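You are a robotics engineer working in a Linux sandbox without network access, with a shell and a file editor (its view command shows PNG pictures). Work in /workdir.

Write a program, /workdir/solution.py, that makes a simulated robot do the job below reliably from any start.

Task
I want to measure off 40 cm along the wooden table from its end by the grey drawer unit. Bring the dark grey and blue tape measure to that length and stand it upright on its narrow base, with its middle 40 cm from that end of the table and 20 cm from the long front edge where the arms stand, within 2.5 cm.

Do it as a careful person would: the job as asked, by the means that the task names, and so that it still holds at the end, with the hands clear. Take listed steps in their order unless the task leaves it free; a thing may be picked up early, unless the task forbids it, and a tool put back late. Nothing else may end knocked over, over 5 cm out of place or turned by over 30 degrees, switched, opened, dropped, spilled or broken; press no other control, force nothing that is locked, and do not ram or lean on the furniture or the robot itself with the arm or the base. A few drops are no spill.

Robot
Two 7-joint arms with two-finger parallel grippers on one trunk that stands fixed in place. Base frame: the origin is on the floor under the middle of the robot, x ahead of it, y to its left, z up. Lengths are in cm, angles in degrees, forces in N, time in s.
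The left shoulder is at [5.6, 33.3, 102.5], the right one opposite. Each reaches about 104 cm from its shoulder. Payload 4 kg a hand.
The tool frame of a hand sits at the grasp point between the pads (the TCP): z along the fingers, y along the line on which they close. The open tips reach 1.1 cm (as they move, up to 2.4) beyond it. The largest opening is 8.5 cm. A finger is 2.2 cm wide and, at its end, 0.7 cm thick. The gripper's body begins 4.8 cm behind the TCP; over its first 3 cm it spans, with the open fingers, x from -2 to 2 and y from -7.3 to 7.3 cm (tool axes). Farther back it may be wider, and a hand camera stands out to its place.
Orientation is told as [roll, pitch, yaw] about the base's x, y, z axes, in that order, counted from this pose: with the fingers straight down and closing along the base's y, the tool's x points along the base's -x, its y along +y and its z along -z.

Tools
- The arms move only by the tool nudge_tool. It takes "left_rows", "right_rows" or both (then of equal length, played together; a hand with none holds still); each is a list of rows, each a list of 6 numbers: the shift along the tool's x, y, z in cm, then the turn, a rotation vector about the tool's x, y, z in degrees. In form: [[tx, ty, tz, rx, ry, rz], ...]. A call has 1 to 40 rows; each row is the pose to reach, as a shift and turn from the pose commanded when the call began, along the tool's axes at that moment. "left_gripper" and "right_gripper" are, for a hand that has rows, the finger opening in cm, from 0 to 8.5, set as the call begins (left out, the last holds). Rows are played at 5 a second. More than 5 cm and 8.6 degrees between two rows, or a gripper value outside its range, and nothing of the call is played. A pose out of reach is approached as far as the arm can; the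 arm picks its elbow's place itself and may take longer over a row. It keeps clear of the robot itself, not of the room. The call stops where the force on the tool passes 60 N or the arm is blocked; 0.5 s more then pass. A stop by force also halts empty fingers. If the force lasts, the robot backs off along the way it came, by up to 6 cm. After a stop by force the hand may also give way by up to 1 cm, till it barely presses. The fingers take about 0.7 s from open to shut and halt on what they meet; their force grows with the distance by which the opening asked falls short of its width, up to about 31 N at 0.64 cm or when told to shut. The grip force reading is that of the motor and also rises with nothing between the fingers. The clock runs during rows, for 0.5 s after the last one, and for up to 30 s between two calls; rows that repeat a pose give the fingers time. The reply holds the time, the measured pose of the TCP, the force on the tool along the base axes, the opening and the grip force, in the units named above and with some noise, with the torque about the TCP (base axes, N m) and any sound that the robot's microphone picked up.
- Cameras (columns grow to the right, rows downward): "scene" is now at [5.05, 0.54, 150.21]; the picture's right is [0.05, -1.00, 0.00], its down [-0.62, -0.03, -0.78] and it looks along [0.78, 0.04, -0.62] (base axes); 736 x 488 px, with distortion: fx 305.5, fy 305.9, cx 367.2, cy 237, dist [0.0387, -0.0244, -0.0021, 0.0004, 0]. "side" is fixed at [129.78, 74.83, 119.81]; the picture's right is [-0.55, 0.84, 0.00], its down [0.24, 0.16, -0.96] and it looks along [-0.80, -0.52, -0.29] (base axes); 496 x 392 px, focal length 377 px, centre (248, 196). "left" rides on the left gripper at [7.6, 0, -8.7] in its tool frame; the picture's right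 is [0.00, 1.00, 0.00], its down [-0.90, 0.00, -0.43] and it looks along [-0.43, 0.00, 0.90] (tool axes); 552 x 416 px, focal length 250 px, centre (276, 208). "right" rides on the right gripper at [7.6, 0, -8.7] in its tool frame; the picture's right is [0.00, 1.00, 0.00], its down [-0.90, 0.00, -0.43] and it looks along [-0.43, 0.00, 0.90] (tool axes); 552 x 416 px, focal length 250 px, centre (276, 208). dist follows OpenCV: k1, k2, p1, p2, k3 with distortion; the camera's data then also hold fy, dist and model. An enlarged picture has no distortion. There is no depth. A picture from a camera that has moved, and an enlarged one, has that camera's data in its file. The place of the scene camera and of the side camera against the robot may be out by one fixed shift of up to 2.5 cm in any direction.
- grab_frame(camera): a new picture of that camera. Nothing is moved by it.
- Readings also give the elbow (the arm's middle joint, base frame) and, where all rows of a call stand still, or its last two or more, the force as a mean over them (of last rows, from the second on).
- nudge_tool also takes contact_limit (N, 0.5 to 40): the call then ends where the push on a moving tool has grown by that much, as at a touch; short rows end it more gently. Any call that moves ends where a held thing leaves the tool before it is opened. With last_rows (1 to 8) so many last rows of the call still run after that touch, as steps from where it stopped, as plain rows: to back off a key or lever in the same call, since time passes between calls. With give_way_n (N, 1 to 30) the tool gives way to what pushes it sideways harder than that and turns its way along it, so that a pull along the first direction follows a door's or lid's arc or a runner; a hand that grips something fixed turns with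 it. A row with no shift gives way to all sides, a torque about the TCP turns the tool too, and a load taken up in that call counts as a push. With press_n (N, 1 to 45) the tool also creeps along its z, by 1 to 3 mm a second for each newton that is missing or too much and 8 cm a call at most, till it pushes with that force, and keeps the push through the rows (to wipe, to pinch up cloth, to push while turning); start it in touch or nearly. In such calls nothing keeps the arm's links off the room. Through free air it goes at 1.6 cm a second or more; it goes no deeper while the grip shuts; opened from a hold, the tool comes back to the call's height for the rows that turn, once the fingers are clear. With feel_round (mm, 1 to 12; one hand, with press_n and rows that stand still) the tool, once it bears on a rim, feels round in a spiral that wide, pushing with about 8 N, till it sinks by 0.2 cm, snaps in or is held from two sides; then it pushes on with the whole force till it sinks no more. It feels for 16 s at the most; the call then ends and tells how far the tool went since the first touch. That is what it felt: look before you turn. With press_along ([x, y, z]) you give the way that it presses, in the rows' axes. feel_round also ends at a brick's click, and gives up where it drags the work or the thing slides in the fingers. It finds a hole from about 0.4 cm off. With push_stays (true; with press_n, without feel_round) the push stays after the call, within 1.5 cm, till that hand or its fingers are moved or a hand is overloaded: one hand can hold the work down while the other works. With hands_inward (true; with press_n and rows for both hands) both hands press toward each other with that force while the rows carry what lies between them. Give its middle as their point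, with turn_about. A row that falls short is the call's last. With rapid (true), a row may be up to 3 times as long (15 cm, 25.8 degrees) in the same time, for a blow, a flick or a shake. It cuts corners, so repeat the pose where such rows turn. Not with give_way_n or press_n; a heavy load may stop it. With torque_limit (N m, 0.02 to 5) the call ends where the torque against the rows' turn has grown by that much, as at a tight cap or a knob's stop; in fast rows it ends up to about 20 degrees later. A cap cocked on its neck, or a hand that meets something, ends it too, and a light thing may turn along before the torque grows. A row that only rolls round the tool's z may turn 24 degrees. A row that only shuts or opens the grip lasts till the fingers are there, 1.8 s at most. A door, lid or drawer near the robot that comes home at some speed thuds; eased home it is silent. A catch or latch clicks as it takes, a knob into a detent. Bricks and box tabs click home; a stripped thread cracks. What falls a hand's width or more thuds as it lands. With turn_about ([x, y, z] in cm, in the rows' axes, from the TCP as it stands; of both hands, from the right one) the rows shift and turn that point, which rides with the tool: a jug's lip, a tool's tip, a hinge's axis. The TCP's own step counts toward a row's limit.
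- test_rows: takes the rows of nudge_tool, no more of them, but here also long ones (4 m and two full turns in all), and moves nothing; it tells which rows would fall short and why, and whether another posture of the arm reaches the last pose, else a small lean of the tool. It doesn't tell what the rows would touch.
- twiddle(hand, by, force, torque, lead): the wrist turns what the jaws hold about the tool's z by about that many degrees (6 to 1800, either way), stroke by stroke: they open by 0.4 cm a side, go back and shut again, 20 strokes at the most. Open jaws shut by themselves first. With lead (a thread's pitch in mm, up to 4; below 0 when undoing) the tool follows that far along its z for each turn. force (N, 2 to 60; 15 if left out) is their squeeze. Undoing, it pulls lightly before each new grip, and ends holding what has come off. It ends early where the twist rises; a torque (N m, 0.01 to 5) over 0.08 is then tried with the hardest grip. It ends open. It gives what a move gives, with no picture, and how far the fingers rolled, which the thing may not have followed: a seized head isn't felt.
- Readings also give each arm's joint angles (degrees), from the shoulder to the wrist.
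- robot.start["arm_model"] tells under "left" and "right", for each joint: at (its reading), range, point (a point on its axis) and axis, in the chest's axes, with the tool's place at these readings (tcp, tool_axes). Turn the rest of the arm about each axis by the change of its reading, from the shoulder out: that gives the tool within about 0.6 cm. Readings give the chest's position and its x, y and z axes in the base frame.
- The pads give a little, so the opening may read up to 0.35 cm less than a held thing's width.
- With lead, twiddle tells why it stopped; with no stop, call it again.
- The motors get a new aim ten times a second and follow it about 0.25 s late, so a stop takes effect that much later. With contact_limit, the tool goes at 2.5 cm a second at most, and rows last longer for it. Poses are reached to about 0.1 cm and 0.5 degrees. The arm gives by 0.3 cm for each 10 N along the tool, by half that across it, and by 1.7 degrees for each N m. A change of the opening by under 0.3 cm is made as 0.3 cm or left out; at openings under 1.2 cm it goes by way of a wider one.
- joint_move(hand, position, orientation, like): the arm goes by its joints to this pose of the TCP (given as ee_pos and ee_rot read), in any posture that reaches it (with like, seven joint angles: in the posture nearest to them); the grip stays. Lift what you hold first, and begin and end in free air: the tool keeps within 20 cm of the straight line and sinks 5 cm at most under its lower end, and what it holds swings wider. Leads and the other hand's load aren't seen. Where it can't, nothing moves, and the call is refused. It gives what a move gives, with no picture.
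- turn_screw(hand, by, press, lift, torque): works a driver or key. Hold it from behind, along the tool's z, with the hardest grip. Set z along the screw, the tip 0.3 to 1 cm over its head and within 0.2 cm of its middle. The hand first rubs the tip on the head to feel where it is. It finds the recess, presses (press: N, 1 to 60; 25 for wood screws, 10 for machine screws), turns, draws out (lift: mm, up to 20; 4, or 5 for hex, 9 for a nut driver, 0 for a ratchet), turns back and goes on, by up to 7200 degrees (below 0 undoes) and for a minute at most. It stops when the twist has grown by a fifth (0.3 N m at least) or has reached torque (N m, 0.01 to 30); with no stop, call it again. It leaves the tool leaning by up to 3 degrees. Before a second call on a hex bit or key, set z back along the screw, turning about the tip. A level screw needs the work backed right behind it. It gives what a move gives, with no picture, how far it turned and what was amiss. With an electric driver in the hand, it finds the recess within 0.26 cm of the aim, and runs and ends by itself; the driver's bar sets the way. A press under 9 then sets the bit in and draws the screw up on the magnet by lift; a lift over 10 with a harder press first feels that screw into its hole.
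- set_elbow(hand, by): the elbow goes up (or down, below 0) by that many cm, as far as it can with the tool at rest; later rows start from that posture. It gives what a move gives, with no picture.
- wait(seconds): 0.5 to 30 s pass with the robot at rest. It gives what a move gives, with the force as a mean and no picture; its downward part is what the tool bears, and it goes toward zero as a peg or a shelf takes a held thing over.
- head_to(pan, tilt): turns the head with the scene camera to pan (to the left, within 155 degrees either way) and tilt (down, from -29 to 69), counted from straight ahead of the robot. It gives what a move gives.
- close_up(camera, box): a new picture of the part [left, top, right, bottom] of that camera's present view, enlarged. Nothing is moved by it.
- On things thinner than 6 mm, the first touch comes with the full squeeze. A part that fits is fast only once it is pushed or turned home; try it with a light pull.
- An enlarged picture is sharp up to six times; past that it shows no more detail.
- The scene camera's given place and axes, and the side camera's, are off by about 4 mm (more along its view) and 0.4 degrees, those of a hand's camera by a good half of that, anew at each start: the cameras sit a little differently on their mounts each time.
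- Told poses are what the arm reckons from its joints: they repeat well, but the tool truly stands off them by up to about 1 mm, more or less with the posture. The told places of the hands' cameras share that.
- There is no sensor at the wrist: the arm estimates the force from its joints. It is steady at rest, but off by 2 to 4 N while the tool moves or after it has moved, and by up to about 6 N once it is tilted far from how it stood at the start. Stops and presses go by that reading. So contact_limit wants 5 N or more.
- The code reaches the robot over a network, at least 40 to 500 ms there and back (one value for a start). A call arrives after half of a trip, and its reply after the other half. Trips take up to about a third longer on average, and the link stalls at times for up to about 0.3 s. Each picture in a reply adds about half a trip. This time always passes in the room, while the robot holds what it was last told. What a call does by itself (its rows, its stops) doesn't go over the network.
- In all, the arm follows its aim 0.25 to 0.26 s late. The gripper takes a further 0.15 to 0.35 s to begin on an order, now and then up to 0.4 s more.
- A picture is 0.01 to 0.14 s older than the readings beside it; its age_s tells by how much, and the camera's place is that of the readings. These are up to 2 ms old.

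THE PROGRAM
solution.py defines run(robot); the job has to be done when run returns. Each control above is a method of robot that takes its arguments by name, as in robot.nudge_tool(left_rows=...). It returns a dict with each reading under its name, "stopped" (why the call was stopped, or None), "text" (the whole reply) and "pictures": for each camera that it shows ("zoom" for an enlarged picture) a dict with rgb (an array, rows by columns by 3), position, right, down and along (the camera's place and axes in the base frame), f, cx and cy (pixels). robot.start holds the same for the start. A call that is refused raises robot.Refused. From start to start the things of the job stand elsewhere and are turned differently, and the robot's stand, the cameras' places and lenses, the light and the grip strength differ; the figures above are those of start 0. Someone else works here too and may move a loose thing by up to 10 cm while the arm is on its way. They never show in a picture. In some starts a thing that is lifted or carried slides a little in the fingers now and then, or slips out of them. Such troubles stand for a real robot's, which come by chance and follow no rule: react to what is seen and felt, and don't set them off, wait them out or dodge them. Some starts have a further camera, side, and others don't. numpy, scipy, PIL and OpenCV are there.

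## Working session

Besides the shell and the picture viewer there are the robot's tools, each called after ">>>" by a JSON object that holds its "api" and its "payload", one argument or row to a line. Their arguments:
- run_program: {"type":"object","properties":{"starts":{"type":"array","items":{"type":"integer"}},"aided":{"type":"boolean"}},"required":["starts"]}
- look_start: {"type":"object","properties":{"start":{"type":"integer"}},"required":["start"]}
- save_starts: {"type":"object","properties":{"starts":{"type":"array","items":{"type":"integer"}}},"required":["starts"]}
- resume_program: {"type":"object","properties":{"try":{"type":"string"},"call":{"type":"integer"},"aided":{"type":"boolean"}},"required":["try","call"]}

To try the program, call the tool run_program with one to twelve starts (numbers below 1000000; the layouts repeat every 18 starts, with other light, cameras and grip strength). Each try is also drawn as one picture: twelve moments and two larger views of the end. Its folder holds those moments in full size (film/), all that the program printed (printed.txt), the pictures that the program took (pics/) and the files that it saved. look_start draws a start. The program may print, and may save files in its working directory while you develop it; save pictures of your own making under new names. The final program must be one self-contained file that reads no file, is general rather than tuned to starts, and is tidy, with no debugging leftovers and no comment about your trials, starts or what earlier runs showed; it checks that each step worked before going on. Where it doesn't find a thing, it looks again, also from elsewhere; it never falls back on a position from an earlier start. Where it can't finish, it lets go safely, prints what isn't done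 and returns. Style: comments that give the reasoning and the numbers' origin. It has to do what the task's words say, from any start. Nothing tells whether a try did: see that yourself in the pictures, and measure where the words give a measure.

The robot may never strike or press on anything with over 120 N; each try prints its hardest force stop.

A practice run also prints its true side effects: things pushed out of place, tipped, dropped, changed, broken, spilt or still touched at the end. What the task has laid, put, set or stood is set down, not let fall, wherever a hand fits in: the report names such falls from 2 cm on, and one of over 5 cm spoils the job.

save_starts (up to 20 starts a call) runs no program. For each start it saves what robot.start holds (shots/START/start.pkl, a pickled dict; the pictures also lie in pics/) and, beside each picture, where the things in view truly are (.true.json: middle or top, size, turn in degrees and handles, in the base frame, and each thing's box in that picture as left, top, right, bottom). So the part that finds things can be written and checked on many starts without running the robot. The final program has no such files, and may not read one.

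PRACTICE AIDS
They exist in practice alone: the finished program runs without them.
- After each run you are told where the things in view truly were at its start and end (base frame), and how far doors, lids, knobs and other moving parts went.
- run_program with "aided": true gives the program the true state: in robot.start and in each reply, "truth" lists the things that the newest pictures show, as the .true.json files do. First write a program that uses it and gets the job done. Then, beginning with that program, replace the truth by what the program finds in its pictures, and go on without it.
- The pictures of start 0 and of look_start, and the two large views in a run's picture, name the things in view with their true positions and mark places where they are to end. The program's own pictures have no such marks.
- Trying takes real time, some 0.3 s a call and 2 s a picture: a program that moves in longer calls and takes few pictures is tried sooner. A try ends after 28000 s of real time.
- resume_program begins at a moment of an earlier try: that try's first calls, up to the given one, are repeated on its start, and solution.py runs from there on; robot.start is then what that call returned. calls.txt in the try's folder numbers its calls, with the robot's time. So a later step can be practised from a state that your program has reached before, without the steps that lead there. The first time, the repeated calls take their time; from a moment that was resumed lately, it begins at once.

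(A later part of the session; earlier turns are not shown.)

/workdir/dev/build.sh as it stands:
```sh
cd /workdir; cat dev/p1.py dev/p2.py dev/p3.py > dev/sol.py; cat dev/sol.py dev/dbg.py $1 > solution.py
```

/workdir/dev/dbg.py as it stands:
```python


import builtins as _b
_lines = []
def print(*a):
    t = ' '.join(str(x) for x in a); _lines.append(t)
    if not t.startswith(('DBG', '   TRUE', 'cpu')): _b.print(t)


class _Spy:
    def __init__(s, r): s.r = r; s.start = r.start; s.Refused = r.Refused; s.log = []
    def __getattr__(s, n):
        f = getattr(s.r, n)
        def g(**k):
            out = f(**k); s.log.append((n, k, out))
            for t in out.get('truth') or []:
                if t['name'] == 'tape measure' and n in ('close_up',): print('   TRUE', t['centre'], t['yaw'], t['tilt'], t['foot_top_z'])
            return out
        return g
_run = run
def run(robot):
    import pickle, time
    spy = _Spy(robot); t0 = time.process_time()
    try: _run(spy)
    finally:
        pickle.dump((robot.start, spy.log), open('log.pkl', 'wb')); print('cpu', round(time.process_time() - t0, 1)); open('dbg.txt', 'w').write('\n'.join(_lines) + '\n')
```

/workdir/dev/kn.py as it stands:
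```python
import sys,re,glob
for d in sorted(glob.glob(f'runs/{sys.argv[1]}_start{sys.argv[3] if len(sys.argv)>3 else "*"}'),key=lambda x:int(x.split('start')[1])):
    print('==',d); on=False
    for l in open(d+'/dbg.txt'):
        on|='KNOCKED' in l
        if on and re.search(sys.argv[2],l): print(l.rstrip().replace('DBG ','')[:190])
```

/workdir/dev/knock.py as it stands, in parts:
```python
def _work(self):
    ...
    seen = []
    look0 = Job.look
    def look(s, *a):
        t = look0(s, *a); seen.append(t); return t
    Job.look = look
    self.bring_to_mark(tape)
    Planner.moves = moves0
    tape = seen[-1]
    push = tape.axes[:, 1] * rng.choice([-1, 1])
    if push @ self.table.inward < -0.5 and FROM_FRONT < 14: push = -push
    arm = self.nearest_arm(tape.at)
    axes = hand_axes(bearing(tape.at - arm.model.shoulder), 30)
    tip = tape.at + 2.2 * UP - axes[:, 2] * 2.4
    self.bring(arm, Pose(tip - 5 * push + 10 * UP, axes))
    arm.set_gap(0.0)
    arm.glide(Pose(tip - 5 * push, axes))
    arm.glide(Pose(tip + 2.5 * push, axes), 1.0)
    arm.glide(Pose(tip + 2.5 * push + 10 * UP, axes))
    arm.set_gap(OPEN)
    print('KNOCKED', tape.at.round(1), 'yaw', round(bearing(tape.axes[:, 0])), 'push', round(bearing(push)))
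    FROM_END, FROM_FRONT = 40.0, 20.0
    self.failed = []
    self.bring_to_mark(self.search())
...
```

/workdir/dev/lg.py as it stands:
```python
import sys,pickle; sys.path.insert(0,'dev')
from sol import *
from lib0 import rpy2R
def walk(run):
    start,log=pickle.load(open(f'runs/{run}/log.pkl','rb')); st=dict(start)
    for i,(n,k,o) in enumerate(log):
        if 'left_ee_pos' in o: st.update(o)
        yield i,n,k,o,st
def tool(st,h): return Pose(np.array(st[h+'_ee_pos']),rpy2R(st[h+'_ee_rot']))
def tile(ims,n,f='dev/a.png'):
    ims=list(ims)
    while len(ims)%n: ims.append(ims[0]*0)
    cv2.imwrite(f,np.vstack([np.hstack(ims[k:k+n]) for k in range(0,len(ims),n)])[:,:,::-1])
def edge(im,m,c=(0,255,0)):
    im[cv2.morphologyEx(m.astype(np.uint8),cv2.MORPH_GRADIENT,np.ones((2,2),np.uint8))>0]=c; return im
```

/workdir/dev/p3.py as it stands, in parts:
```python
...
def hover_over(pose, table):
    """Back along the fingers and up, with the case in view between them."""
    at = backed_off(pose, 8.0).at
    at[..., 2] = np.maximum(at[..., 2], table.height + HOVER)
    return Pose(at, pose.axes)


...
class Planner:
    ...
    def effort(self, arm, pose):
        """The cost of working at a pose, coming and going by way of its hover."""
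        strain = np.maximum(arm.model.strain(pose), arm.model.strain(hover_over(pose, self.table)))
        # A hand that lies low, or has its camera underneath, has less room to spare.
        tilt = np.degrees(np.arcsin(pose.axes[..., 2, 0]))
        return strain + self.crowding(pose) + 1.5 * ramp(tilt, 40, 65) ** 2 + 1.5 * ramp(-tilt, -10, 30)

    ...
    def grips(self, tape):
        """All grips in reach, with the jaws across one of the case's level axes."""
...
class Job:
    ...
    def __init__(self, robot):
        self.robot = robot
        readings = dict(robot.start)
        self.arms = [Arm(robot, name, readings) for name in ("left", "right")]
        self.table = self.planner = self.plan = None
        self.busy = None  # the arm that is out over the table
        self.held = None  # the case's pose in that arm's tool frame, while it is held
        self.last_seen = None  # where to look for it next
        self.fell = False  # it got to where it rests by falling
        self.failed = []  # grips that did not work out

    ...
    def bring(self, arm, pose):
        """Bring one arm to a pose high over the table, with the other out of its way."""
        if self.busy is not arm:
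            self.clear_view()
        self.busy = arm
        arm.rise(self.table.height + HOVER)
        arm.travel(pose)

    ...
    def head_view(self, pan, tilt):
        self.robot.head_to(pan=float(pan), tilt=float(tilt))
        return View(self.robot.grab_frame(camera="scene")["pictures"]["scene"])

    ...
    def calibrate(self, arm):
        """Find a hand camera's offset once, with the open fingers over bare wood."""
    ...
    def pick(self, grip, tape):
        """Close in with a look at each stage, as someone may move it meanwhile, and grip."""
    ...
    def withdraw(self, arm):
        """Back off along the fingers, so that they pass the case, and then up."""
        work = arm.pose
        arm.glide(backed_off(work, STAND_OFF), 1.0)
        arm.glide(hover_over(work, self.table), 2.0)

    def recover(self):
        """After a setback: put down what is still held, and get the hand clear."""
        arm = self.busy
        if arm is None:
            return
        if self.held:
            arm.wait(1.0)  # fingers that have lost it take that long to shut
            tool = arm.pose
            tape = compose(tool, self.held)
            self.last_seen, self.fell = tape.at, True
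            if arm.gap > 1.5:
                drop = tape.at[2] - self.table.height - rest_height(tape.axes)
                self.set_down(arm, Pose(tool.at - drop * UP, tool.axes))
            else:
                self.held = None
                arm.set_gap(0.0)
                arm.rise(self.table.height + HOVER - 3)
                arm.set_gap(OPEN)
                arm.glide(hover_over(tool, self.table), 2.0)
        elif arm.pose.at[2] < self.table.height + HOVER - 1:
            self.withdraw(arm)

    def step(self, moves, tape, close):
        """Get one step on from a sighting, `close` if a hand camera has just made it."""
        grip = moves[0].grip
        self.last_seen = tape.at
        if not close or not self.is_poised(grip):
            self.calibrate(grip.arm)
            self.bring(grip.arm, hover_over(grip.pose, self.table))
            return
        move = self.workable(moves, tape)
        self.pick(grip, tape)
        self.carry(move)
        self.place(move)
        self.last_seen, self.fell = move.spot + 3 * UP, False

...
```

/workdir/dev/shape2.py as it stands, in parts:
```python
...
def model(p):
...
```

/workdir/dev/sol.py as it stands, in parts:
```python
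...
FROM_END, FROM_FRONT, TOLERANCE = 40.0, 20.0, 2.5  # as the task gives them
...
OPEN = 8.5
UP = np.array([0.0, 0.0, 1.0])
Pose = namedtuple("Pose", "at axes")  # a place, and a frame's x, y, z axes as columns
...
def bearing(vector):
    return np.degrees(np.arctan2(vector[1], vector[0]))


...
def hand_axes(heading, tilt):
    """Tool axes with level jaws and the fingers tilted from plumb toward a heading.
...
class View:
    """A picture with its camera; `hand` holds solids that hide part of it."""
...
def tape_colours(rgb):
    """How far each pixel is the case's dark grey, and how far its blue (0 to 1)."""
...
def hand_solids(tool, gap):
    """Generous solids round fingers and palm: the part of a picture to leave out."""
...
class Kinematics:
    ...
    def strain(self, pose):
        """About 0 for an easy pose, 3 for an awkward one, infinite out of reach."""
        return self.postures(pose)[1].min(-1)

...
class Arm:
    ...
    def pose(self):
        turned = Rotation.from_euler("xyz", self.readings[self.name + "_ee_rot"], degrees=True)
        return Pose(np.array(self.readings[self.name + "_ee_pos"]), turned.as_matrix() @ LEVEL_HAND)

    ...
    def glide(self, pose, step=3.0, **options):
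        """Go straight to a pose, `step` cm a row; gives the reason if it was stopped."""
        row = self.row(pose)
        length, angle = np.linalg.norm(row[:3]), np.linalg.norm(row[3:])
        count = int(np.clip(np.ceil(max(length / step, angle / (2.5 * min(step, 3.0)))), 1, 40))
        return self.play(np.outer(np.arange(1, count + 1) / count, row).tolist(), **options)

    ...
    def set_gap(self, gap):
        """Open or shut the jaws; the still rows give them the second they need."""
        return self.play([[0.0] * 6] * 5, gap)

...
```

```bash
cd /workdir && cat > dev/t9.py <<'E'
from lg import *
for run in sys.argv[1:]:
    print('==',run)
    for i,n,k,o,st in walk(run):
        tr=[t for t in o.get('truth') or [] if t['name']=='tape measure']
        if n=='nudge_tool':
            h='left' if 'left_rows' in k else 'right'
            if st[h+'_finger_gap']<8: print(i,h,len(k[h+'_rows']),'t',o['time'],'pos',o[h+'_ee_pos'],'gap',o[h+'_finger_gap'],'grip',o[h+'_gripper_force'],'Fz',o[h+'_force'][2],k.get(h+'_gripper',''),k.get('contact_limit',''), [t['centre'] for t in tr], [x for x in o if 'sound' in x])
        elif n=='close_up' and min(st['left_finger_gap'],st['right_finger_gap'])<8: print('     look',[t['centre'] for t in tr])
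E
python dev/t9.py 007_start1 005_start1; sed -n 1,5p runs/007_start1/calls.txt
```

```text
== 007_start1
24 right 5 t 52.5 pos [62.16, 12.61, 80.43] gap 3.2 grip 25.0 Fz -1.6 0.0  [[62.2, 12.9, 79.3]] []
25 right 2 t 53.7 pos [62.16, 12.6, 82.91] gap 3.2 grip 25.2 Fz -3.1   [[62.2, 12.9, 81.8]] []
26 right 8 t 56.0 pos [72.09, 2.43, 82.89] gap 3.2 grip 25.3 Fz -2.9   [[72.1, 2.7, 81.8]] []
     look [[72.1, 2.7, 81.8]]
28 right 7 t 58.4 pos [72.08, -11.16, 83.01] gap 3.2 grip 14.7 Fz 1.5   [[72.5, -10.3, 79.3]] []
     look [[72.5, -10.3, 79.3]]
31 right 13 t 62.4 pos [72.12, -11.13, 83.02] gap 3.2 grip 24.9 Fz -1.2  6 [[72.5, -10.3, 79.4]] []
42 right 5 t 78.8 pos [72.37, -10.51, 80.47] gap 3.2 grip 24.9 Fz -0.6 0.0  [[72.5, -10.3, 79.3]] []
43 right 2 t 79.9 pos [72.38, -10.46, 82.92] gap 3.2 grip 24.5 Fz -2.5   [[72.5, -10.3, 81.8]] []
44 right 6 t 82.3 pos [74.73, -21.47, 83.13] gap 3.2 grip 24.3 Fz 3.3   [[75.1, -20.5, 79.3]] []
     look [[75.1, -20.5, 79.3]]
47 right 13 t 86.3 pos [74.75, -21.49, 83.13] gap 3.2 grip 24.9 Fz 0.1  6 [[75.1, -20.5, 79.3]] []
58 right 5 t 103.0 pos [74.99, -20.69, 80.44] gap 3.2 grip 24.8 Fz -0.1 0.0  [[75.1, -20.5, 79.3]] []
59 right 2 t 104.2 pos [75.03, -20.65, 83.08] gap 3.2 grip 24.2 Fz 2.9   [[75.1, -20.5, 79.3]] []
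60 right 1 t 105.1 pos [74.73, -21.23, 83.11] gap 3.2 grip 25.4 Fz 4.8   [[74.8, -21.1, 79.3]] []
     look [[74.8, -21.1, 79.3]]
63 right 13 t 109.0 pos [74.69, -21.31, 83.09] gap 3.2 grip 24.8 Fz 1.4  6 [[74.8, -21.1, 79.3]] []
76 right 5 t 127.4 pos [74.61, -21.55, 80.39] gap 3.2 grip 24.6 Fz 0.9 0.0  [[74.8, -21.1, 79.3]] []
77 right 2 t 128.4 pos [74.63, -21.54, 82.98] gap 3.2 grip 5.4 Fz 1.1   [[74.8, -21.1, 79.3]] []
78 right 1 t 129.3 pos [74.67, -21.54, 82.99] gap 3.2 grip 24.7 Fz 2.9   [[74.9, -21.1, 79.3]] []
     look [[74.9, -21.1, 79.3]]
81 right 13 t 133.5 pos [74.58, -21.59, 83.01] gap 3.2 grip 24.8 Fz 0.4  6 [[74.8, -21.1, 79.3]] []
94 right 5 t 152.0 pos [74.58, -21.68, 80.28] gap 3.2 grip 24.6 Fz 0.4 0.0  [[74.8, -21.2, 79.3]] []
95 right 2 t 153.1 pos [74.51, -21.73, 82.71] gap 3.2 grip 24.8 Fz -3.3   [[74.7, -21.2, 81.8]] []
96 right 1 t 153.9 pos [74.59, -21.73, 82.73] gap 3.2 grip 24.8 Fz -2.7   [[74.8, -21.2, 81.8]] []
     look [[74.8, -21.2, 81.8]]
98 right 6 t 156.2 pos [74.48, -21.76, 81.07] gap 3.2 grip 24.5 Fz -2.9  7 [[74.7, -21.2, 80.1]] []
99 right 23 t 160.1 pos [74.56, -21.74, 80.3] gap 3.2 grip 25.1 Fz -2.4  6 [[74.7, -21.2, 79.4]] []
106 right 5 t 177.2 pos [78.3, -23.29, 93.52] gap 0.0 grip 20.3 Fz -0.6 0.0  [[74.8, -21.2, 79.3]] []
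107 right 4 t 178.7 pos [78.32, -23.29, 83.57] gap 0.0 grip 20.2 Fz 0.5   [[74.8, -21.2, 79.3]] []
108 right 8 t 181.0 pos [71.32, -20.48, 83.59] gap 0.0 grip 20.7 Fz -0.1   [[69.3, -18.9, 79.3]] []
109 right 4 t 182.4 pos [71.32, -20.42, 93.53] gap 0.0 grip 20.6 Fz -1.0   [[69.2, -18.9, 79.3]] []
127 right 5 t 211.6 pos [69.06, -19.32, 80.36] gap 3.2 grip 24.3 Fz -0.4 0.0  [[69.2, -18.9, 79.3]] []
128 right 2 t 212.7 pos [69.11, -19.31, 83.02] gap 3.23 grip 0.5 Fz -1.4   [[69.4, -19.0, 79.3]] []
129 right 5 t 214.5 pos [77.92, -17.25, 82.91] gap 3.2 grip 24.6 Fz 4.9   [[78.1, -16.9, 79.4]] []
     look [[78.1, -16.9, 79.4]]
132 right 13 t 218.7 pos [77.91, -17.34, 82.93] gap 3.2 grip 24.6 Fz -2.1  6 [[78.1, -17.0, 79.3]] []
143 right 5 t 235.7 pos [77.89, -17.4, 80.36] gap 3.2 grip 24.7 Fz -1.3 0.0  [[78.1, -17.0, 79.3]] []
144 right 2 t 236.7 pos [77.89, -17.39, 82.8] gap 3.2 grip 24.3 Fz -3.4   [[78.1, -17.0, 81.8]] []
145 right 10 t 239.4 pos [77.63, -17.03, 82.79] gap 3.2 grip 24.8 Fz -4.1   [[78.1, -16.9, 81.8]] []
     look [[78.1, -16.9, 81.8]]
147 right 6 t 241.6 pos [77.7, -17.03, 81.16] gap 3.2 grip 24.3 Fz -3.0  7 [[78.1, -16.9, 80.1]] []
148 right 24 t 245.8 pos [77.6, -16.95, 80.4] gap 3.2 grip 24.7 Fz -2.3  6 [[78.1, -16.8, 79.4]] []
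== 005_start1
24 right 5 t 54.2 pos [62.19, 12.31, 80.14] gap 3.2 grip 24.6 Fz -0.2 0.0  [[62.2, 12.9, 79.3]] []
25 right 2 t 55.2 pos [62.14, 12.26, 82.54] gap 3.2 grip 24.7 Fz -2.5   [[62.2, 12.8, 81.7]] []
26 right 7 t 57.3 pos [72.2, 3.39, 82.63] gap 3.2 grip 25.6 Fz -3.1   [[72.2, 3.9, 81.9]] []
     look [[72.2, 4.0, 81.8]]
28 right 7 t 59.7 pos [72.06, -8.59, 82.67] gap 3.2 grip 24.1 Fz -2.5   [[72.2, -8.0, 81.9]] []
     look [[72.2, -8.0, 81.8]]
30 right 6 t 61.9 pos [77.98, -17.52, 82.61] gap 3.2 grip 25.3 Fz -3.7   [[78.1, -17.0, 81.8]] []
     look [[78.1, -17.1, 81.8]]
32 right 6 t 64.1 pos [78.09, -17.73, 80.91] gap 3.2 grip 24.8 Fz -3.3  7 [[78.2, -17.2, 80.1]] []
33 right 23 t 68.1 pos [78.02, -17.61, 80.14] gap 3.2 grip 25.6 Fz -0.7  6 [[78.2, -17.1, 79.3]] []
1 7.0 s joint_move
2 14.4 s joint_move
3 15.9 s head_to
4 16.1 s grab_frame
5 18.1 s head_to
```

```bash
cd /workdir && python - <<'E'
p=open('dev/p3.py').read()
p=p.replace('''            self.last_seen, self.fell = tape.at, True
            if arm.gap > 1.5:''','''            self.last_seen = tape.at
            if arm.gap > 1.5:''')
p=p.replace('''            else:
                self.held = None
''','''            else:
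                self.held, self.fell = None, True
''')
open('dev/p3.py','w').write(p)
p=open('dev/knock.py').read()
old=p[p.index('    push = tape.axes[:, 1]'):p.index("    FROM_END, FROM_FRONT = 40.0, 20.0")]
new='''    best = []
    for sign in rng.permutation([-1, 1]):
        for g in self.planner.grips(tape):
            if g.axis == 0 and -26 < g.tilt + 55 * sign < 62:
                end = Pose(g.pose.at + 0.8 * UP, hand_axes(bearing(g.pose.axes[:, 1]) + 90, g.tilt + 55 * sign))
                c = g.cost + self.planner.effort(g.arm, end)
                if np.isfinite(c) and g.arm.model.strain(end) < 3: best.append((c + rng.uniform(0, 3), g, end))
    _, g, end = min(best, key=lambda b: b[0])
    arm = g.arm
    self.calibrate(arm)
    self.bring(arm, hover_over(g.pose, self.table))
    self.pick(g, tape)
    arm.glide(Pose(arm.pose.at + 1.2 * UP, arm.pose.axes))
    arm.glide(end, 2.0)
    arm.set_gap(OPEN); self.held = None
    self.withdraw(arm)
    print('KNOCKED', tape.at.round(1), 'yaw', round(bearing(tape.axes[:, 0])))
'''
p=p.replace(old,new)
open('dev/knock.py','w').write(p)
E
sh dev/build.sh dev/knock.py
```

```text
(no output)
```

>>> {"api": "run_program", "payload": {
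  "starts": [2,9,10,13,14,12],
  "aided": true
}}

```text
start 2: the program crashed; ended at 89 s after 41 calls; force stops 0; side effects: none; picture: runs/008_start2/film.png
truly, at the start (base frame, cm): tape measure middle [68.3, 22.5, 79.3], turned -90.0 degrees; table front top [76.5, 23.0, 76.0], turned -90.0 degrees
truly, at the end (base frame, cm): tape measure middle [79.5, 1.6, 79.3], turned 30.0 degrees; table front top [76.5, 23.0, 76.0], turned -90.0 degrees
truly, parts that move: laptop power button slides from 0 (shut) to 2 (open) mm: -0 at the start, -0 to -0 on the way, -0 at the end; current dial turns from 0 (shut) to 240 (open) degrees: -0 at the start, -0 to -0 on the way, -0 at the end; quiet fan rotor turns from 0 (shut) to 360 (open) degrees: 0 at the start, 0 to 0 on the way, 0 at the end; fan tester switch turns from -9 (shut) to 9 (open) degrees: -9 at the start, -9 to -9 on the way, -9 at the end; blower rotor turns from 0 (shut) to 360 (open) degrees: -0 at the start, -0 to -0 on the way, -0 at the end
Done: the tape measure stands 63.6 cm from the drawer end and 16.0 cm from the front edge.
Traceback (most recent call last):
  File "solution.py", line 1197, in run
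    try: _run(spy)
         ~~~~^^^^^
  File "solution.py", line 1170, in run
    job.work()
    ~~~~~~~~^^
  File "solution.py", line 1233, in _work
    _, g, end = min(best, key=lambda b: b[0])
                ~~~^^^^^^^^^^^^^^^^^^^^^^^^^^
ValueError: min() iterable argument is empty

start 9: the program ran to its end; ended at 248 s after 121 calls; force stops 0; side effects: none; picture: runs/008_start9/film.png
truly, at the start (base frame, cm): tape measure middle [80.4, 41.5, 79.3], turned -90.0 degrees; table front top [76.5, 33.0, 76.0], turned -90.0 degrees
truly, at the end (base frame, cm): tape measure middle [82.9, -11.7, 79.3], turned -137.0 degrees; table front top [76.5, 33.0, 76.0], turned -90.0 degrees
truly, parts that move: laptop power button slides from 0 (shut) to 2 (open) mm: -0 at the start, -0 to -0 on the way, -0 at the end; blower rotor turns from 0 (shut) to 360 (open) degrees: -0 at the start, -0 to -0 on the way, -0 at the end; laptop lid turns from 0 (shut) to 125 (open) degrees: 108.1 at the start, 108.1 to 108.1 on the way, 108.1 at the end
Done: the tape measure stands 79.7 cm from the drawer end and 14.3 cm from the front edge.
KNOCKED [77.5 27.8 79. ] yaw -149
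Looking again: the tape measure is no longer where it was seen.
Looking again: the tape measure is no longer where it was seen.
Done: the tape measure stands 40.1 cm from the drawer end and 19.9 cm from the front edge.

start 10: the program ran to its end; ended at 278 s after 133 calls; force stops 0; side effects: none; picture: runs/008_start10/film.png
truly, at the start (base frame, cm): tape measure middle [71.4, 33.1, 79.3], turned -90.0 degrees; table front top [76.5, 33.0, 76.0], turned -90.0 degrees
truly, at the end (base frame, cm): tape measure middle [83.0, -12.2, 79.3], turned -34.0 degrees; table front top [76.5, 33.0, 76.0], turned -90.0 degrees
truly, parts that move: laptop power button slides from 0 (shut) to 2 (open) mm: -0 at the start, -0 to -0 on the way, -0 at the end; blower rotor turns from 0 (shut) to 360 (open) degrees: -0 at the start, -0 to -0 on the way, -0 at the end; laptop lid turns from 0 (shut) to 125 (open) degrees: 108.1 at the start, 108.1 to 108.1 on the way, 108.1 at the end
Done: the tape measure stands 73.2 cm from the drawer end and 14.7 cm from the front edge.
KNOCKED [78.  21.5 79.4] yaw -136
Looking again: the tape measure is no longer where it was seen.
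Looking again: the tape measure is no longer where it was seen.
Looking again: the tape measure is no longer where it was seen.
Done: the tape measure stands 39.8 cm from the drawer end and 20.0 cm from the front edge.

start 13: the program ran to its end; ended at 242 s after 114 calls; force stops 0; side effects: none; picture: runs/008_start13/film.png
truly, at the start (base frame, cm): tape measure middle [69.8, -3.1, 79.3], turned -90.0 degrees; table front top [76.5, 28.0, 76.0], turned -90.0 degrees
truly, at the end (base frame, cm): tape measure middle [83.3, -16.9, 79.3], turned -36.0 degrees; table front top [76.5, 28.0, 76.0], turned -90.0 degrees
truly, parts that move: laptop lid turns from 0 (shut) to 125 (open) degrees: 108.1 at the start, 108.1 to 108.1 on the way, 108.1 at the end; laptop power button slides from 0 (shut) to 2 (open) mm: -0 at the start, -0 to -0 on the way, -0 at the end; fan tester switch turns from -9 (shut) to 9 (open) degrees: -9 at the start, -9 to -9 on the way, -9 at the end; blower rotor turns from 0 (shut) to 360 (open) degrees: -0 at the start, -0 to -0 on the way, -0 at the end
Done: the tape measure stands 77.7 cm from the drawer end and 15.2 cm from the front edge.
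KNOCKED [78.4 20.8 79. ] yaw -121
Looking again: the tape measure is no longer where it was seen.
Done: the tape measure stands 40.4 cm from the drawer end and 20.2 cm from the front edge.

start 14: the program ran to its end; ended at 188 s after 99 calls; force stops 0; side effects: none; picture: runs/008_start14/film.png
truly, at the start (base frame, cm): tape measure middle [74.6, 5.8, 79.3], turned -90.0 degrees; table front top [71.5, 23.0, 76.0], turned -90.0 degrees
truly, at the end (base frame, cm): tape measure middle [78.1, -21.8, 79.3], turned -135.0 degrees; table front top [71.5, 23.0, 76.0], turned -90.0 degrees
truly, parts that move: laptop power button slides from 0 (shut) to 2 (open) mm: -0 at the start, -0 to -0 on the way, -0 at the end; fan tester switch turns from -9 (shut) to 9 (open) degrees: -9 at the start, -9 to -9 on the way, -9 at the end; blower rotor turns from 0 (shut) to 360 (open) degrees: -0 at the start, -0 to -0 on the way, -0 at the end; quiet fan rotor turns from 0 (shut) to 360 (open) degrees: 0 at the start, 0 to 0 on the way, 0 at the end; laptop lid turns from 0 (shut) to 125 (open) degrees: 108.1 at the start, 108.1 to 108.1 on the way, 108.1 at the end
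Done: the tape measure stands 77.0 cm from the drawer end and 13.4 cm from the front edge.
KNOCKED [71.6 15.1 79.4] yaw -122
Done: the tape measure stands 40.0 cm from the drawer end and 20.1 cm from the front edge.

start 12: the program ran to its end; ended at 105 s after 49 calls; force stops 0; side effects: none; picture: runs/008_start12/film.png
truly, at the start (base frame, cm): tape measure middle [70.3, 20.4, 79.3], turned -90.0 degrees; table front top [76.5, 33.0, 76.0], turned -90.0 degrees
truly, at the end (base frame, cm): tape measure middle [76.3, -11.6, 79.3], turned -75.0 degrees; table front top [76.5, 33.0, 76.0], turned -90.0 degrees; parts dish middle [96.5, 16.0, 77.0], turned -90.0 degrees; laptop middle [109.1, 1.1, 76.8], turned -138.0 degrees
truly, parts that move: laptop power button slides from 0 (shut) to 2 (open) mm: -0 at the start, -0 to -0 on the way, -0 at the end; fan tester switch turns from -9 (shut) to 9 (open) degrees: -9 at the start, -9 to -9 on the way, -9 at the end; blower rotor turns from 0 (shut) to 360 (open) degrees: -0 at the start, -0 to -0 on the way, -0 at the end; laptop lid turns from 0 (shut) to 125 (open) degrees: 108.1 at the start, 108.1 to 108.1 on the way, 108.1 at the end
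Done: the tape measure stands 40.5 cm from the drawer end and 12.9 cm from the front edge.
Not done: the tape measure is no longer where it was seen.
```

```bash
cd /workdir && python dev/kn.py 008 'choose|Looking|in hand|KNOCK|short|refused|cpu|fit|TRUE|spot' | cut -c1-130; tail -12 runs/008_start12/dbg.txt | cut -c1-150
```

```text
== runs/008_start2
== runs/008_start9
KNOCKED [77.5 27.8 79. ] yaw -149
spot [73.5        24.         78.11972688] 1.0
spot [90.5        66.         78.11972688] 0.9
spot [ 91.5        -33.          78.11972688] 0.83
spot [99.5        65.         78.11972688] 0.78
   TRUE [78.1, 26.5, 77.6] -151.0 90 [76.0, 79.2]
fit [76.98 25.6  77.22] up [ 0. -1.  0.] yaw -153.2 q 0.75 (1.17, 0.257)
choose left axis 2 tilt 25 from 27 to [75.2 11.3 75.6] -78 False 14.6 1140
   TRUE [78.1, 26.5, 77.6] -151.0 90 [76.0, 79.2]
fit [78.28 26.36 77.22] up [ 0. -1.  0.] yaw -152.3 q 0.86 (1.19, 0.363)
choose left axis 2 tilt 25 from 28 to [75.2 11.3 75.6] -77 False 13.6 1019
   TRUE [78.1, 26.5, 77.6] -151.0 90 [76.0, 79.2]
fit [78.26 26.45 77.22] up [ 0. -1.  0.] yaw -152.7 q 0.88 (1.19, 0.36)
   TRUE [78.1, 26.5, 77.6] -151.0 90 [76.0, 79.2]
fit [78.26 26.38 77.22] up [ 0. -1.  0.] yaw -152.7 q 0.89 (1.18, 0.373)
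   TRUE [75.2, 11.3, 80.1] 104.0 89 [78.5, 81.8]
in hand [ 0.   -0.01  0.09] [75.24 11.21 79.92] q 0.9 swung 6.7 q 0.9
   TRUE [75.3, 11.4, 77.6] 104.0 90 [76.0, 79.2]
fit [75.28 11.33 77.22] up [ 0. -1.  0.] yaw 103.1 q 0.84 (1.19, 0.365)
choose right axis 0 tilt -33 from 193 to [ 83.3 -11.9  75.6] -32 True 4.1 1215
   TRUE [75.3, 11.4, 77.6] 104.0 90 [76.0, 79.2]
fit [75.31 11.57 77.22] up [ 0. -1.  0.] yaw 103.4 q 0.86 (1.21, 0.309)
choose right axis 0 tilt -33 from 193 to [ 83.3 -11.9  75.6] -32 True 3.1 1216
right hand would fall short: row 4, 5, 6, 7, 8 (row 4: joint 7 at its end (1 is at the shoulder); short by 0.4 cm and 3.0 degrees;
   TRUE [75.3, 11.4, 77.6] 104.0 90 [76.0, 79.2]
fit [75.47 11.58 77.22] up [ 0. -1.  0.] yaw 103.1 q 0.87 (1.21, 0.281)
   TRUE [75.3, 11.4, 77.6] 104.0 90 [76.0, 79.2]
fit [75.89 12.08 77.22] up [0. 1. 0.] yaw -152.2 q 0.65 (1.13, 0.188)
Looking again: the tape measure is no longer where it was seen.
   TRUE [75.3, 11.4, 77.6] 104.0 90 [76.0, 79.2]
fit [75.27 11.54 77.22] up [ 0. -1.  0.] yaw 103.6 q 0.85 (1.2, 0.307)
choose left axis 0 tilt -33 from 194 to [ 83.3 -11.9  75.6] -46 True 4.1 1214
   TRUE [75.3, 11.4, 77.6] 104.0 90 [76.0, 79.2]
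fit [75.83 11.29 77.22] up [ 0. -1.  0.] yaw 103.0 q 0.86 (1.2, 0.325)
choose left axis 0 tilt -33 from 193 to [ 83.3 -11.9  75.6] -47 True 3.1 1207
   TRUE [75.3, 11.4, 77.6] 104.0 90 [76.0, 79.2]
fit [76.   11.39 77.22] up [ 0. -1.  0.] yaw 102.2 q 0.85 (1.2, 0.298)
   TRUE [75.3, 11.4, 77.6] 104.0 90 [76.0, 79.2]
fit [76.39 11.98 77.22] up [0. 1. 0.] yaw -151.0 q 0.66 (1.13, 0.191)
Looking again: the tape measure is no longer where it was seen.
   TRUE [75.3, 11.4, 77.6] 104.0 90 [76.0, 79.2]
fit [75.82 11.26 77.22] up [ 0. -1.  0.] yaw 103.3 q 0.86 (1.2, 0.325)
choose left axis 0 tilt -25 from 193 to [ 83.3 -11.9  75.6] -47 True 3.5 1204
   TRUE [75.3, 11.4, 77.6] 104.0 90 [76.0, 79.2]
fit [75.91 11.35 77.22] up [ 0. -1.  0.] yaw 103.1 q 0.86 (1.21, 0.322)
   TRUE [75.3, 11.4, 77.6] 104.0 90 [76.0, 79.2]
fit [76.01 11.4  77.22] up [ 0. -1.  0.] yaw 102.4 q 0.7 (1.2, 0.266)
   TRUE [76.8, 4.3, 82.7] 136.0 69 [78.8, 86.6]
in hand [-0.21 -0.05  0.27] [77.11  4.36 82.42] q 0.83 swung 1.2 q 0.83
   TRUE [76.8, -4.9, 82.8] -169.0 31 [78.0, 87.6]
in hand [-0.17 -0.03  0.44] [77.03 -4.96 82.61] q 0.81 swung 1.2 q 0.8
   TRUE [83.0, -11.6, 82.6] -137.0 0 [79.2, 86.0]
in hand [-0.13  0.14  0.38] [ 83.14 -11.74  82.47] q 0.79 swung 0.8 q 0.8
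   TRUE [82.9, -11.7, 79.3] -137.0 1 [76.0, 82.7]
fit [ 83.18 -11.8   78.97] up [0. 0. 1.] yaw -137.2 q 0.86 (1.2, 0.266)
cpu 24.1
== runs/008_start10
KNOCKED [78.  21.5 79.4] yaw -136
spot [75.5        20.5        78.51092872] 1.0
spot [91.         67.5        78.51092872] 0.92
spot [ 92.5        -33.          78.51092872] 0.81
spot [100.5         67.          78.51092872] 0.79
   TRUE [78.9, 20.9, 77.6] -139.0 90 [76.0, 79.2]
fit [78.62 21.49 77.61] up [ 0. -1.  0.] yaw -142.3 q 0.71 (1.17, 0.208)
choose left axis 2 tilt 35 from 38 to [75.2 11.  76. ] -82 False 14.6 1024
   TRUE [78.9, 20.9, 77.6] -139.0 90 [76.0, 79.2]
fit [78.99 20.88 77.61] up [ 0. -1.  0.] yaw -138.7 q 0.75 (1.18, 0.306)
choose left axis 2 tilt 35 from 41 to [75.2 11.  76. ] -79 False 13.7 1012
   TRUE [78.9, 20.9, 77.6] -139.0 90 [76.0, 79.2]
fit [79.02 20.85 77.61] up [ 0. -1.  0.] yaw -138.3 q 0.77 (1.19, 0.303)
   TRUE [78.9, 20.9, 77.6] -139.0 90 [76.0, 79.2]
fit [79.16 20.95 77.61] up [ 0. -1.  0.] yaw -137.0 q 0.71 (1.17, 0.282)
   TRUE [75.2, 11.2, 80.0] 100.0 90 [78.4, 81.6]
in hand [ 0.01 -0.06 -0.55] [75.32 10.95 79.58] q 0.84 swung 10.2 q 0.84
   TRUE [75.2, 11.2, 77.6] 100.0 90 [76.0, 79.2]
fit [75.1  11.02 77.61] up [ 0. -1.  0.] yaw 101.0 q 0.74 (1.19, 0.314)
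choose right axis 0 tilt -33 from 191 to [ 83.2 -11.8  76. ] -34 True 4.1 1191
   TRUE [75.2, 11.2, 77.6] 100.0 90 [76.0, 79.2]
fit [75.5  10.81 77.61] up [ 0. -1.  0.] yaw 101.1 q 0.68 (1.2, 0.217)
choose right axis 0 tilt -33 from 191 to [ 83.2 -11.8  76. ] -34 True 3.1 1188
right hand would fall short: row 4, 5, 6, 7, 8 (row 4: joint 7 at its end (1 is at the shoulder); short by 0.3 cm and 2.0 degrees;
   TRUE [75.2, 11.2, 77.6] 100.0 90 [76.0, 79.2]
fit [75.47 10.82 77.61] up [ 0. -1.  0.] yaw 100.0 q 0.7 (1.2, 0.199)
   TRUE [75.2, 11.2, 77.6] 100.0 90 [76.0, 79.2]
fit [75.44 10.78 77.61] up [ 0. -1.  0.] yaw 99.9 q 0.61 (1.19, 0.152)
Looking again: the tape measure is no longer where it was seen.
   TRUE [75.2, 11.2, 77.6] 100.0 90 [76.0, 79.2]
fit [75.48 10.82 77.61] up [ 0. -1.  0.] yaw 99.9 q 0.69 (1.2, 0.218)
choose left axis 0 tilt -33 from 190 to [ 83.2 -11.8  76. ] -50 True 4.1 1187
   TRUE [75.2, 11.2, 77.6] 100.0 90 [76.0, 79.2]
fit [75.22 10.91 77.61] up [ 0. -1.  0.] yaw 100.7 q 0.68 (1.19, 0.218)
choose left axis 0 tilt -33 from 191 to [ 83.2 -11.8  76. ] -49 True 3.2 1191
   TRUE [75.2, 11.2, 77.6] 100.0 90 [76.0, 79.2]
fit [75.12 10.95 77.61] up [ 0. -1.  0.] yaw 100.5 q 0.67 (1.2, 0.197)
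   TRUE [75.2, 11.2, 77.6] 100.0 90 [76.0, 79.2]
fit [75.19 10.94 77.61] up [ 0. -1.  0.] yaw 99.3 q 0.56 (1.19, 0.157)
Looking again: the tape measure is no longer where it was seen.
   TRUE [75.2, 11.2, 77.6] 100.0 90 [76.0, 79.2]
fit [75.15 10.9  77.61] up [ 0. -1.  0.] yaw 100.0 q 0.68 (1.21, 0.217)
choose left axis 0 tilt -25 from 190 to [ 83.2 -11.8  76. ] -50 True 3.6 1187
   TRUE [75.2, 11.2, 77.6] 100.0 90 [76.0, 79.2]
fit [75.03 10.95 77.61] up [ 0. -1.  0.] yaw 99.4 q 0.66 (1.2, 0.211)
   TRUE [75.2, 11.2, 77.6] 100.0 90 [76.0, 79.2]
fit [75.08 11.04 77.61] up [ 0. -1.  0.] yaw 102.8 q 0.57 (1.2, 0.164)
Looking again: the tape measure is no longer where it was seen.
   TRUE [75.2, 11.2, 77.6] 100.0 90 [76.0, 79.2]
fit [75.12 10.88 77.61] up [ 0. -1.  0.] yaw 100.7 q 0.68 (1.2, 0.221)
choose right axis 0 tilt 57 from 11 to [ 83.2 -11.8  76. ] -124 True 4.1 1191
   TRUE [75.2, 11.2, 77.6] 100.0 90 [76.0, 79.2]
fit [75.13 11.05 77.61] up [ 0. -1.  0.] yaw 101.1 q 0.68 (1.2, 0.259)
choose right axis 0 tilt 57 from 11 to [ 83.2 -11.8  76. ] -124 True 3.1 1188
   TRUE [75.2, 11.2, 77.6] 100.0 90 [76.0, 79.2]
fit [75.07 10.98 77.61] up [ 0. -1.  0.] yaw 101.1 q 0.66 (1.2, 0.229)
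   TRUE [75.2, 11.2, 77.6] 100.0 90 [76.0, 79.2]
fit [75.19 11.06 77.61] up [ 0. -1.  0.] yaw 103.1 q 0.64 (1.16, 0.262)
   TRUE [77.3, 4.2, 82.5] 64.0 70 [78.5, 86.4]
in hand [ 0.06  0.22 -0.49] [77.32  4.45 82.06] q 0.83 swung -1.6 q 0.85
   TRUE [77.2, -5.4, 82.7] 1.0 32 [77.9, 87.6]
in hand [-0.05 -0.13  0.12] [77.16 -5.1  82.55] q 0.77 swung 0.4 q 0.77
   TRUE [82.9, -12.2, 82.6] -34.0 2 [79.1, 86.0]
in hand [-0.16 -0.23  0.18] [ 83.03 -12.05  82.72] q 0.79 swung 7.3 q 0.81
   TRUE [83.0, -12.2, 79.3] -34.0 1 [76.0, 82.7]
fit [ 83.26 -11.96  79.36] up [0. 0. 1.] yaw -33.7 q 0.74 (1.21, 0.341)
cpu 28.6
== runs/008_start12
== runs/008_start13
KNOCKED [78.4 20.8 79. ] yaw -121
spot [77.         17.         78.10254416] 0.98
spot [67.5        93.         78.10254416] 0.81
spot [103.5         78.          78.10254416] 0.76
spot [101.          63.5         78.10254416] 0.68
   TRUE [80.0, 19.8, 77.6] -125.0 90 [76.0, 79.2]
fit [79.91 18.43 77.2 ] up [ 0. -1.  0.] yaw -127.0 q 0.79 (1.15, 0.252)
choose left axis 2 tilt 45 from 53 to [75.2 11.2 75.6] -82 False 15.0 995
   TRUE [80.0, 19.8, 77.6] -125.0 90 [76.0, 79.2]
fit [80.18 19.93 77.2 ] up [ 0. -1.  0.] yaw -125.8 q 0.84 (1.2, 0.331)
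choose left axis 2 tilt 45 from 54 to [75.2 11.2 75.6] -81 False 14.0 997
   TRUE [80.0, 19.8, 77.6] -125.0 90 [76.0, 79.2]
fit [80.16 19.93 77.2 ] up [ 0. -1.  0.] yaw -125.2 q 0.88 (1.2, 0.33)
   TRUE [80.0, 19.8, 77.6] -125.0 90 [76.0, 79.2]
fit [80.14 19.88 77.2 ] up [ 0. -1.  0.] yaw -125.6 q 0.86 (1.09, 0.305)
   TRUE [75.2, 11.3, 80.0] 99.0 90 [78.4, 81.7]
in hand [ 0.03 -0.21 -0.16] [75.21 11.01 79.57] q 0.89 swung -11.2 q 0.9
   TRUE [75.2, 11.3, 77.6] 99.0 90 [76.0, 79.2]
fit [75.14 10.95 77.2 ] up [ 0. -1.  0.] yaw 97.7 q 0.81 (1.19, 0.329)
choose right axis 0 tilt -33 from 188 to [ 83.2 -17.   75.6] 68 True 4.0 1444
   TRUE [75.2, 11.3, 77.6] 99.0 90 [76.0, 79.2]
fit [75.09 11.19 77.2 ] up [ 0. -1.  0.] yaw 98.8 q 0.83 (1.2, 0.29)
choose right axis 0 tilt -33 from 189 to [ 83.2 -17.   75.6] 69 True 3.1 1453
   TRUE [75.2, 11.3, 77.6] 99.0 90 [76.0, 79.2]
fit [75.35 11.22 77.2 ] up [ 0. -1.  0.] yaw 98.3 q 0.83 (1.2, 0.267)
   TRUE [75.2, 11.3, 77.6] 99.0 90 [76.0, 79.2]
fit [75.81 11.64 77.2 ] up [0. 1. 0.] yaw -158.2 q 0.65 (1.13, 0.188)
Looking again: the tape measure is no longer where it was seen.
   TRUE [75.2, 11.3, 77.6] 99.0 90 [76.0, 79.2]
fit [75.1  11.18 77.2 ] up [ 0. -1.  0.] yaw 98.5 q 0.82 (1.2, 0.291)
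choose right axis 0 tilt 57 from 8 to [ 83.2 -17.   75.6] -127 True 4.2 1449
   TRUE [75.2, 11.3, 77.6] 99.0 90 [76.0, 79.2]
fit [75.25 11.27 77.2 ] up [ 0. -1.  0.] yaw 98.8 q 0.83 (1.2, 0.337)
choose right axis 0 tilt 57 from 9 to [ 83.2 -17.   75.6] -126 True 3.2 1452
   TRUE [75.2, 11.3, 77.6] 99.0 90 [76.0, 79.2]
fit [75.39 11.32 77.2 ] up [ 0. -1.  0.] yaw 99.3 q 0.82 (1.2, 0.323)
   TRUE [75.2, 11.3, 77.6] 99.0 90 [76.0, 79.2]
fit [75.25 11.27 77.2 ] up [ 0. -1.  0.] yaw 97.2 q 0.82 (1.14, 0.368)
   TRUE [77.2, 2.7, 82.5] 62.0 70 [78.5, 86.5]
in hand [-0.08 -0.15  0.37] [77.07  2.76 82.54] q 0.85 swung -0.2 q 0.86
   TRUE [77.1, -8.9, 82.2] -1.0 32 [77.4, 87.1]
in hand [-0.05 -0.26  0.09] [77.07 -8.76 82.15] q 0.82 swung 2.0 q 0.82
   TRUE [83.1, -17.2, 82.1] -36.0 1 [78.7, 85.5]
in hand [-0.31 -0.43  0.08] [ 82.92 -17.34  82.15] q 0.81 swung 2.7 q 0.84
   TRUE [83.3, -16.9, 79.3] -36.0 1 [76.0, 82.7]
fit [ 83.35 -16.54  78.95] up [0. 0. 1.] yaw -36.1 q 0.8 (1.21, 0.353)
cpu 21.0
== runs/008_start14
KNOCKED [71.6 15.1 79.4] yaw -122
spot [69.         15.         78.50002708] 1.0
spot [88.         58.5        78.50002708] 0.9
spot [ 87.5        -42.          78.50002708] 0.84
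spot [96.         58.         78.50002708] 0.79
   TRUE [72.3, 15.0, 77.6] -108.0 90 [76.0, 79.2]
fit [72.32 15.74 77.6 ] up [ 0. -1.  0.] yaw -109.2 q 0.76 (1.15, 0.229)
choose right axis 2 tilt 35 from 71 to [ 70.2 -33.5  76. ] -79 False 15.8 1549
   TRUE [72.3, 15.0, 77.6] -108.0 90 [76.0, 79.2]
fit [72.38 14.84 77.6 ] up [ 0. -1.  0.] yaw -108.2 q 0.83 (1.19, 0.352)
choose right axis 2 tilt 35 from 72 to [ 70.2 -33.5  76. ] -78 False 14.8 1450
   TRUE [72.3, 15.0, 77.6] -108.0 90 [76.0, 79.2]
fit [72.35 14.9  77.6 ] up [ 0. -1.  0.] yaw -107.3 q 0.84 (1.19, 0.34)
   TRUE [72.3, 15.0, 77.6] -108.0 90 [76.0, 79.2]
fit [72.39 14.97 77.6 ] up [ 0. -1.  0.] yaw -106.9 q 0.84 (1.16, 0.34)
   TRUE [72.2, 0.5, 80.1] -153.0 90 [78.5, 81.8]
in hand [ 0.06  0.03 -0.32] [72.31  0.5  79.9 ] q 0.88 swung 20.9 q 0.89
   TRUE [72.1, -18.9, 79.9] 146.0 90 [78.3, 81.5]
in hand [ 0.17 -0.11 -0.36] [ 72.28 -19.07  79.69] q 0.9 swung 15.5 q 0.9
   TRUE [70.1, -33.4, 80.0] 101.0 90 [78.3, 81.6]
in hand [ 0.04 -0.17 -0.19] [ 70.17 -33.66  79.91] q 0.89 swung 12.2 q 0.89
   TRUE [70.2, -33.4, 77.6] 101.0 90 [76.0, 79.2]
fit [ 70.29 -33.56  77.6 ] up [ 0. -1.  0.] yaw 102.8 q 0.82 (1.19, 0.354)
choose right axis 0 tilt -33 from 193 to [ 78.2 -21.8  76. ] 73 True 4.3 1716
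   TRUE [70.2, -33.4, 77.6] 101.0 90 [76.0, 79.2]
fit [ 70.25 -33.74  77.6 ] up [ 0. -1.  0.] yaw 104.0 q 0.81 (1.2, 0.305)
choose right axis 0 tilt -33 from 194 to [ 78.2 -21.8  76. ] 74 True 3.2 1715
right hand would fall short: row 4, 5, 6 (row 4: joint 7 at its end (1 is at the shoulder); short by 7.3 cm and 75.0 degrees; anot
   TRUE [70.2, -33.4, 77.6] 101.0 90 [76.0, 79.2]
fit [ 70.27 -33.77  77.6 ] up [ 0. -1.  0.] yaw 103.4 q 0.81 (1.21, 0.274)
   TRUE [70.2, -33.4, 77.6] 101.0 90 [76.0, 79.2]
fit [ 70.25 -33.77  77.6 ] up [ 0. -1.  0.] yaw 102.3 q 0.65 (1.19, 0.196)
   TRUE [78.2, -22.0, 82.4] -136.0 3 [78.8, 85.9]
in hand [ 0.25 -0.26 -0.22] [ 78.45 -22.1   82.22] q 0.84 swung 0.0 q 0.84
   TRUE [78.1, -21.8, 79.3] -135.0 1 [76.0, 82.7]
fit [ 78.28 -21.82  79.35] up [0. 0. 1.] yaw -136.1 q 0.82 (1.21, 0.272)
cpu 16.5
DBG travel right [ 69.2 -13.4  90.4] [ 20.  43.  -0. 119.  -7. -47.   2.] [19.1, 42.7, -0.2, 119.3, -6.5, -46.9, 2.6]  93.2
DBG play right 5 [ 70.53 -13.04  81.45] gap 8.51 F [0.9, -1.5, 0.5] q [ 19  57   0 115  -5 -57   1] 
   TRUE [76.3, -11.6, 79.3] -75.0 1 [76.0, 82.7]
DBG fit [ 77.03 -11.27  78.71] up [0. 0. 1.] yaw -76.0 q 0.83 (1.21, 0.336)
DBG play right 2 [ 71.81 -12.57  81.2 ] gap 8.51 F [1.0, -0.9, -0.8] q [ 19  57   0 113  -6 -55   2] 
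DBG play right 12 [ 77.   -11.27  78.76] gap 8.51 F [0.2, -1.4, -0.4] q [ 18  62   0 101  -5 -49   1] 
   TRUE [76.3, -11.6, 79.3] -75.0 1 [76.0, 82.7]
DBG fit [ 76.52 -11.4   78.96] up [1. 0. 0.] yaw 104.6 q 0.75 (1.03, 0.183)
Not done: the tape measure is no longer where it was seen.
DBG play right 7 [ 71.29 -12.7   81.54] gap 8.51 F [1.0, 0.0, -1.2] q [ 19  57  -1 114  -5 -56   1] 
DBG play right 5 [ 69.9  -13.06  90.28] gap 8.51 F [1.0, -0.1, -1.1] q [ 19  43  -1 118  -6 -46   2] 
cpu 5.7
```

```bash
cd /workdir && cat > dev/t10.py <<'E'
from lg import *
ims=[]
for run in sys.argv[1:]:
    prev=None; c=0
    for i,n,k,o,st in walk(run):
        if n=='close_up' and prev==9:
            c+=1
            if c in (3,4) or (c==2 and 'start12' in run):
                rgb=np.asarray(o['pictures']['zoom']['rgb']); g,b=tape_colours(rgb.astype(np.float32)); h=k['camera']
                v=View(o['pictures']['zoom'],0,hand_solids(tool(st,h),8.5))
                ims+= [edge(rgb.copy(),v.seen),(np.dstack([g,g,np.minimum(g+b,1)])*255).astype(np.uint8)]
        prev=k.get('contact_limit')
tile(ims,4)
E
python dev/t10.py 008_start9 008_start10 008_start12 008_start14
```

```text
(no output)
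```

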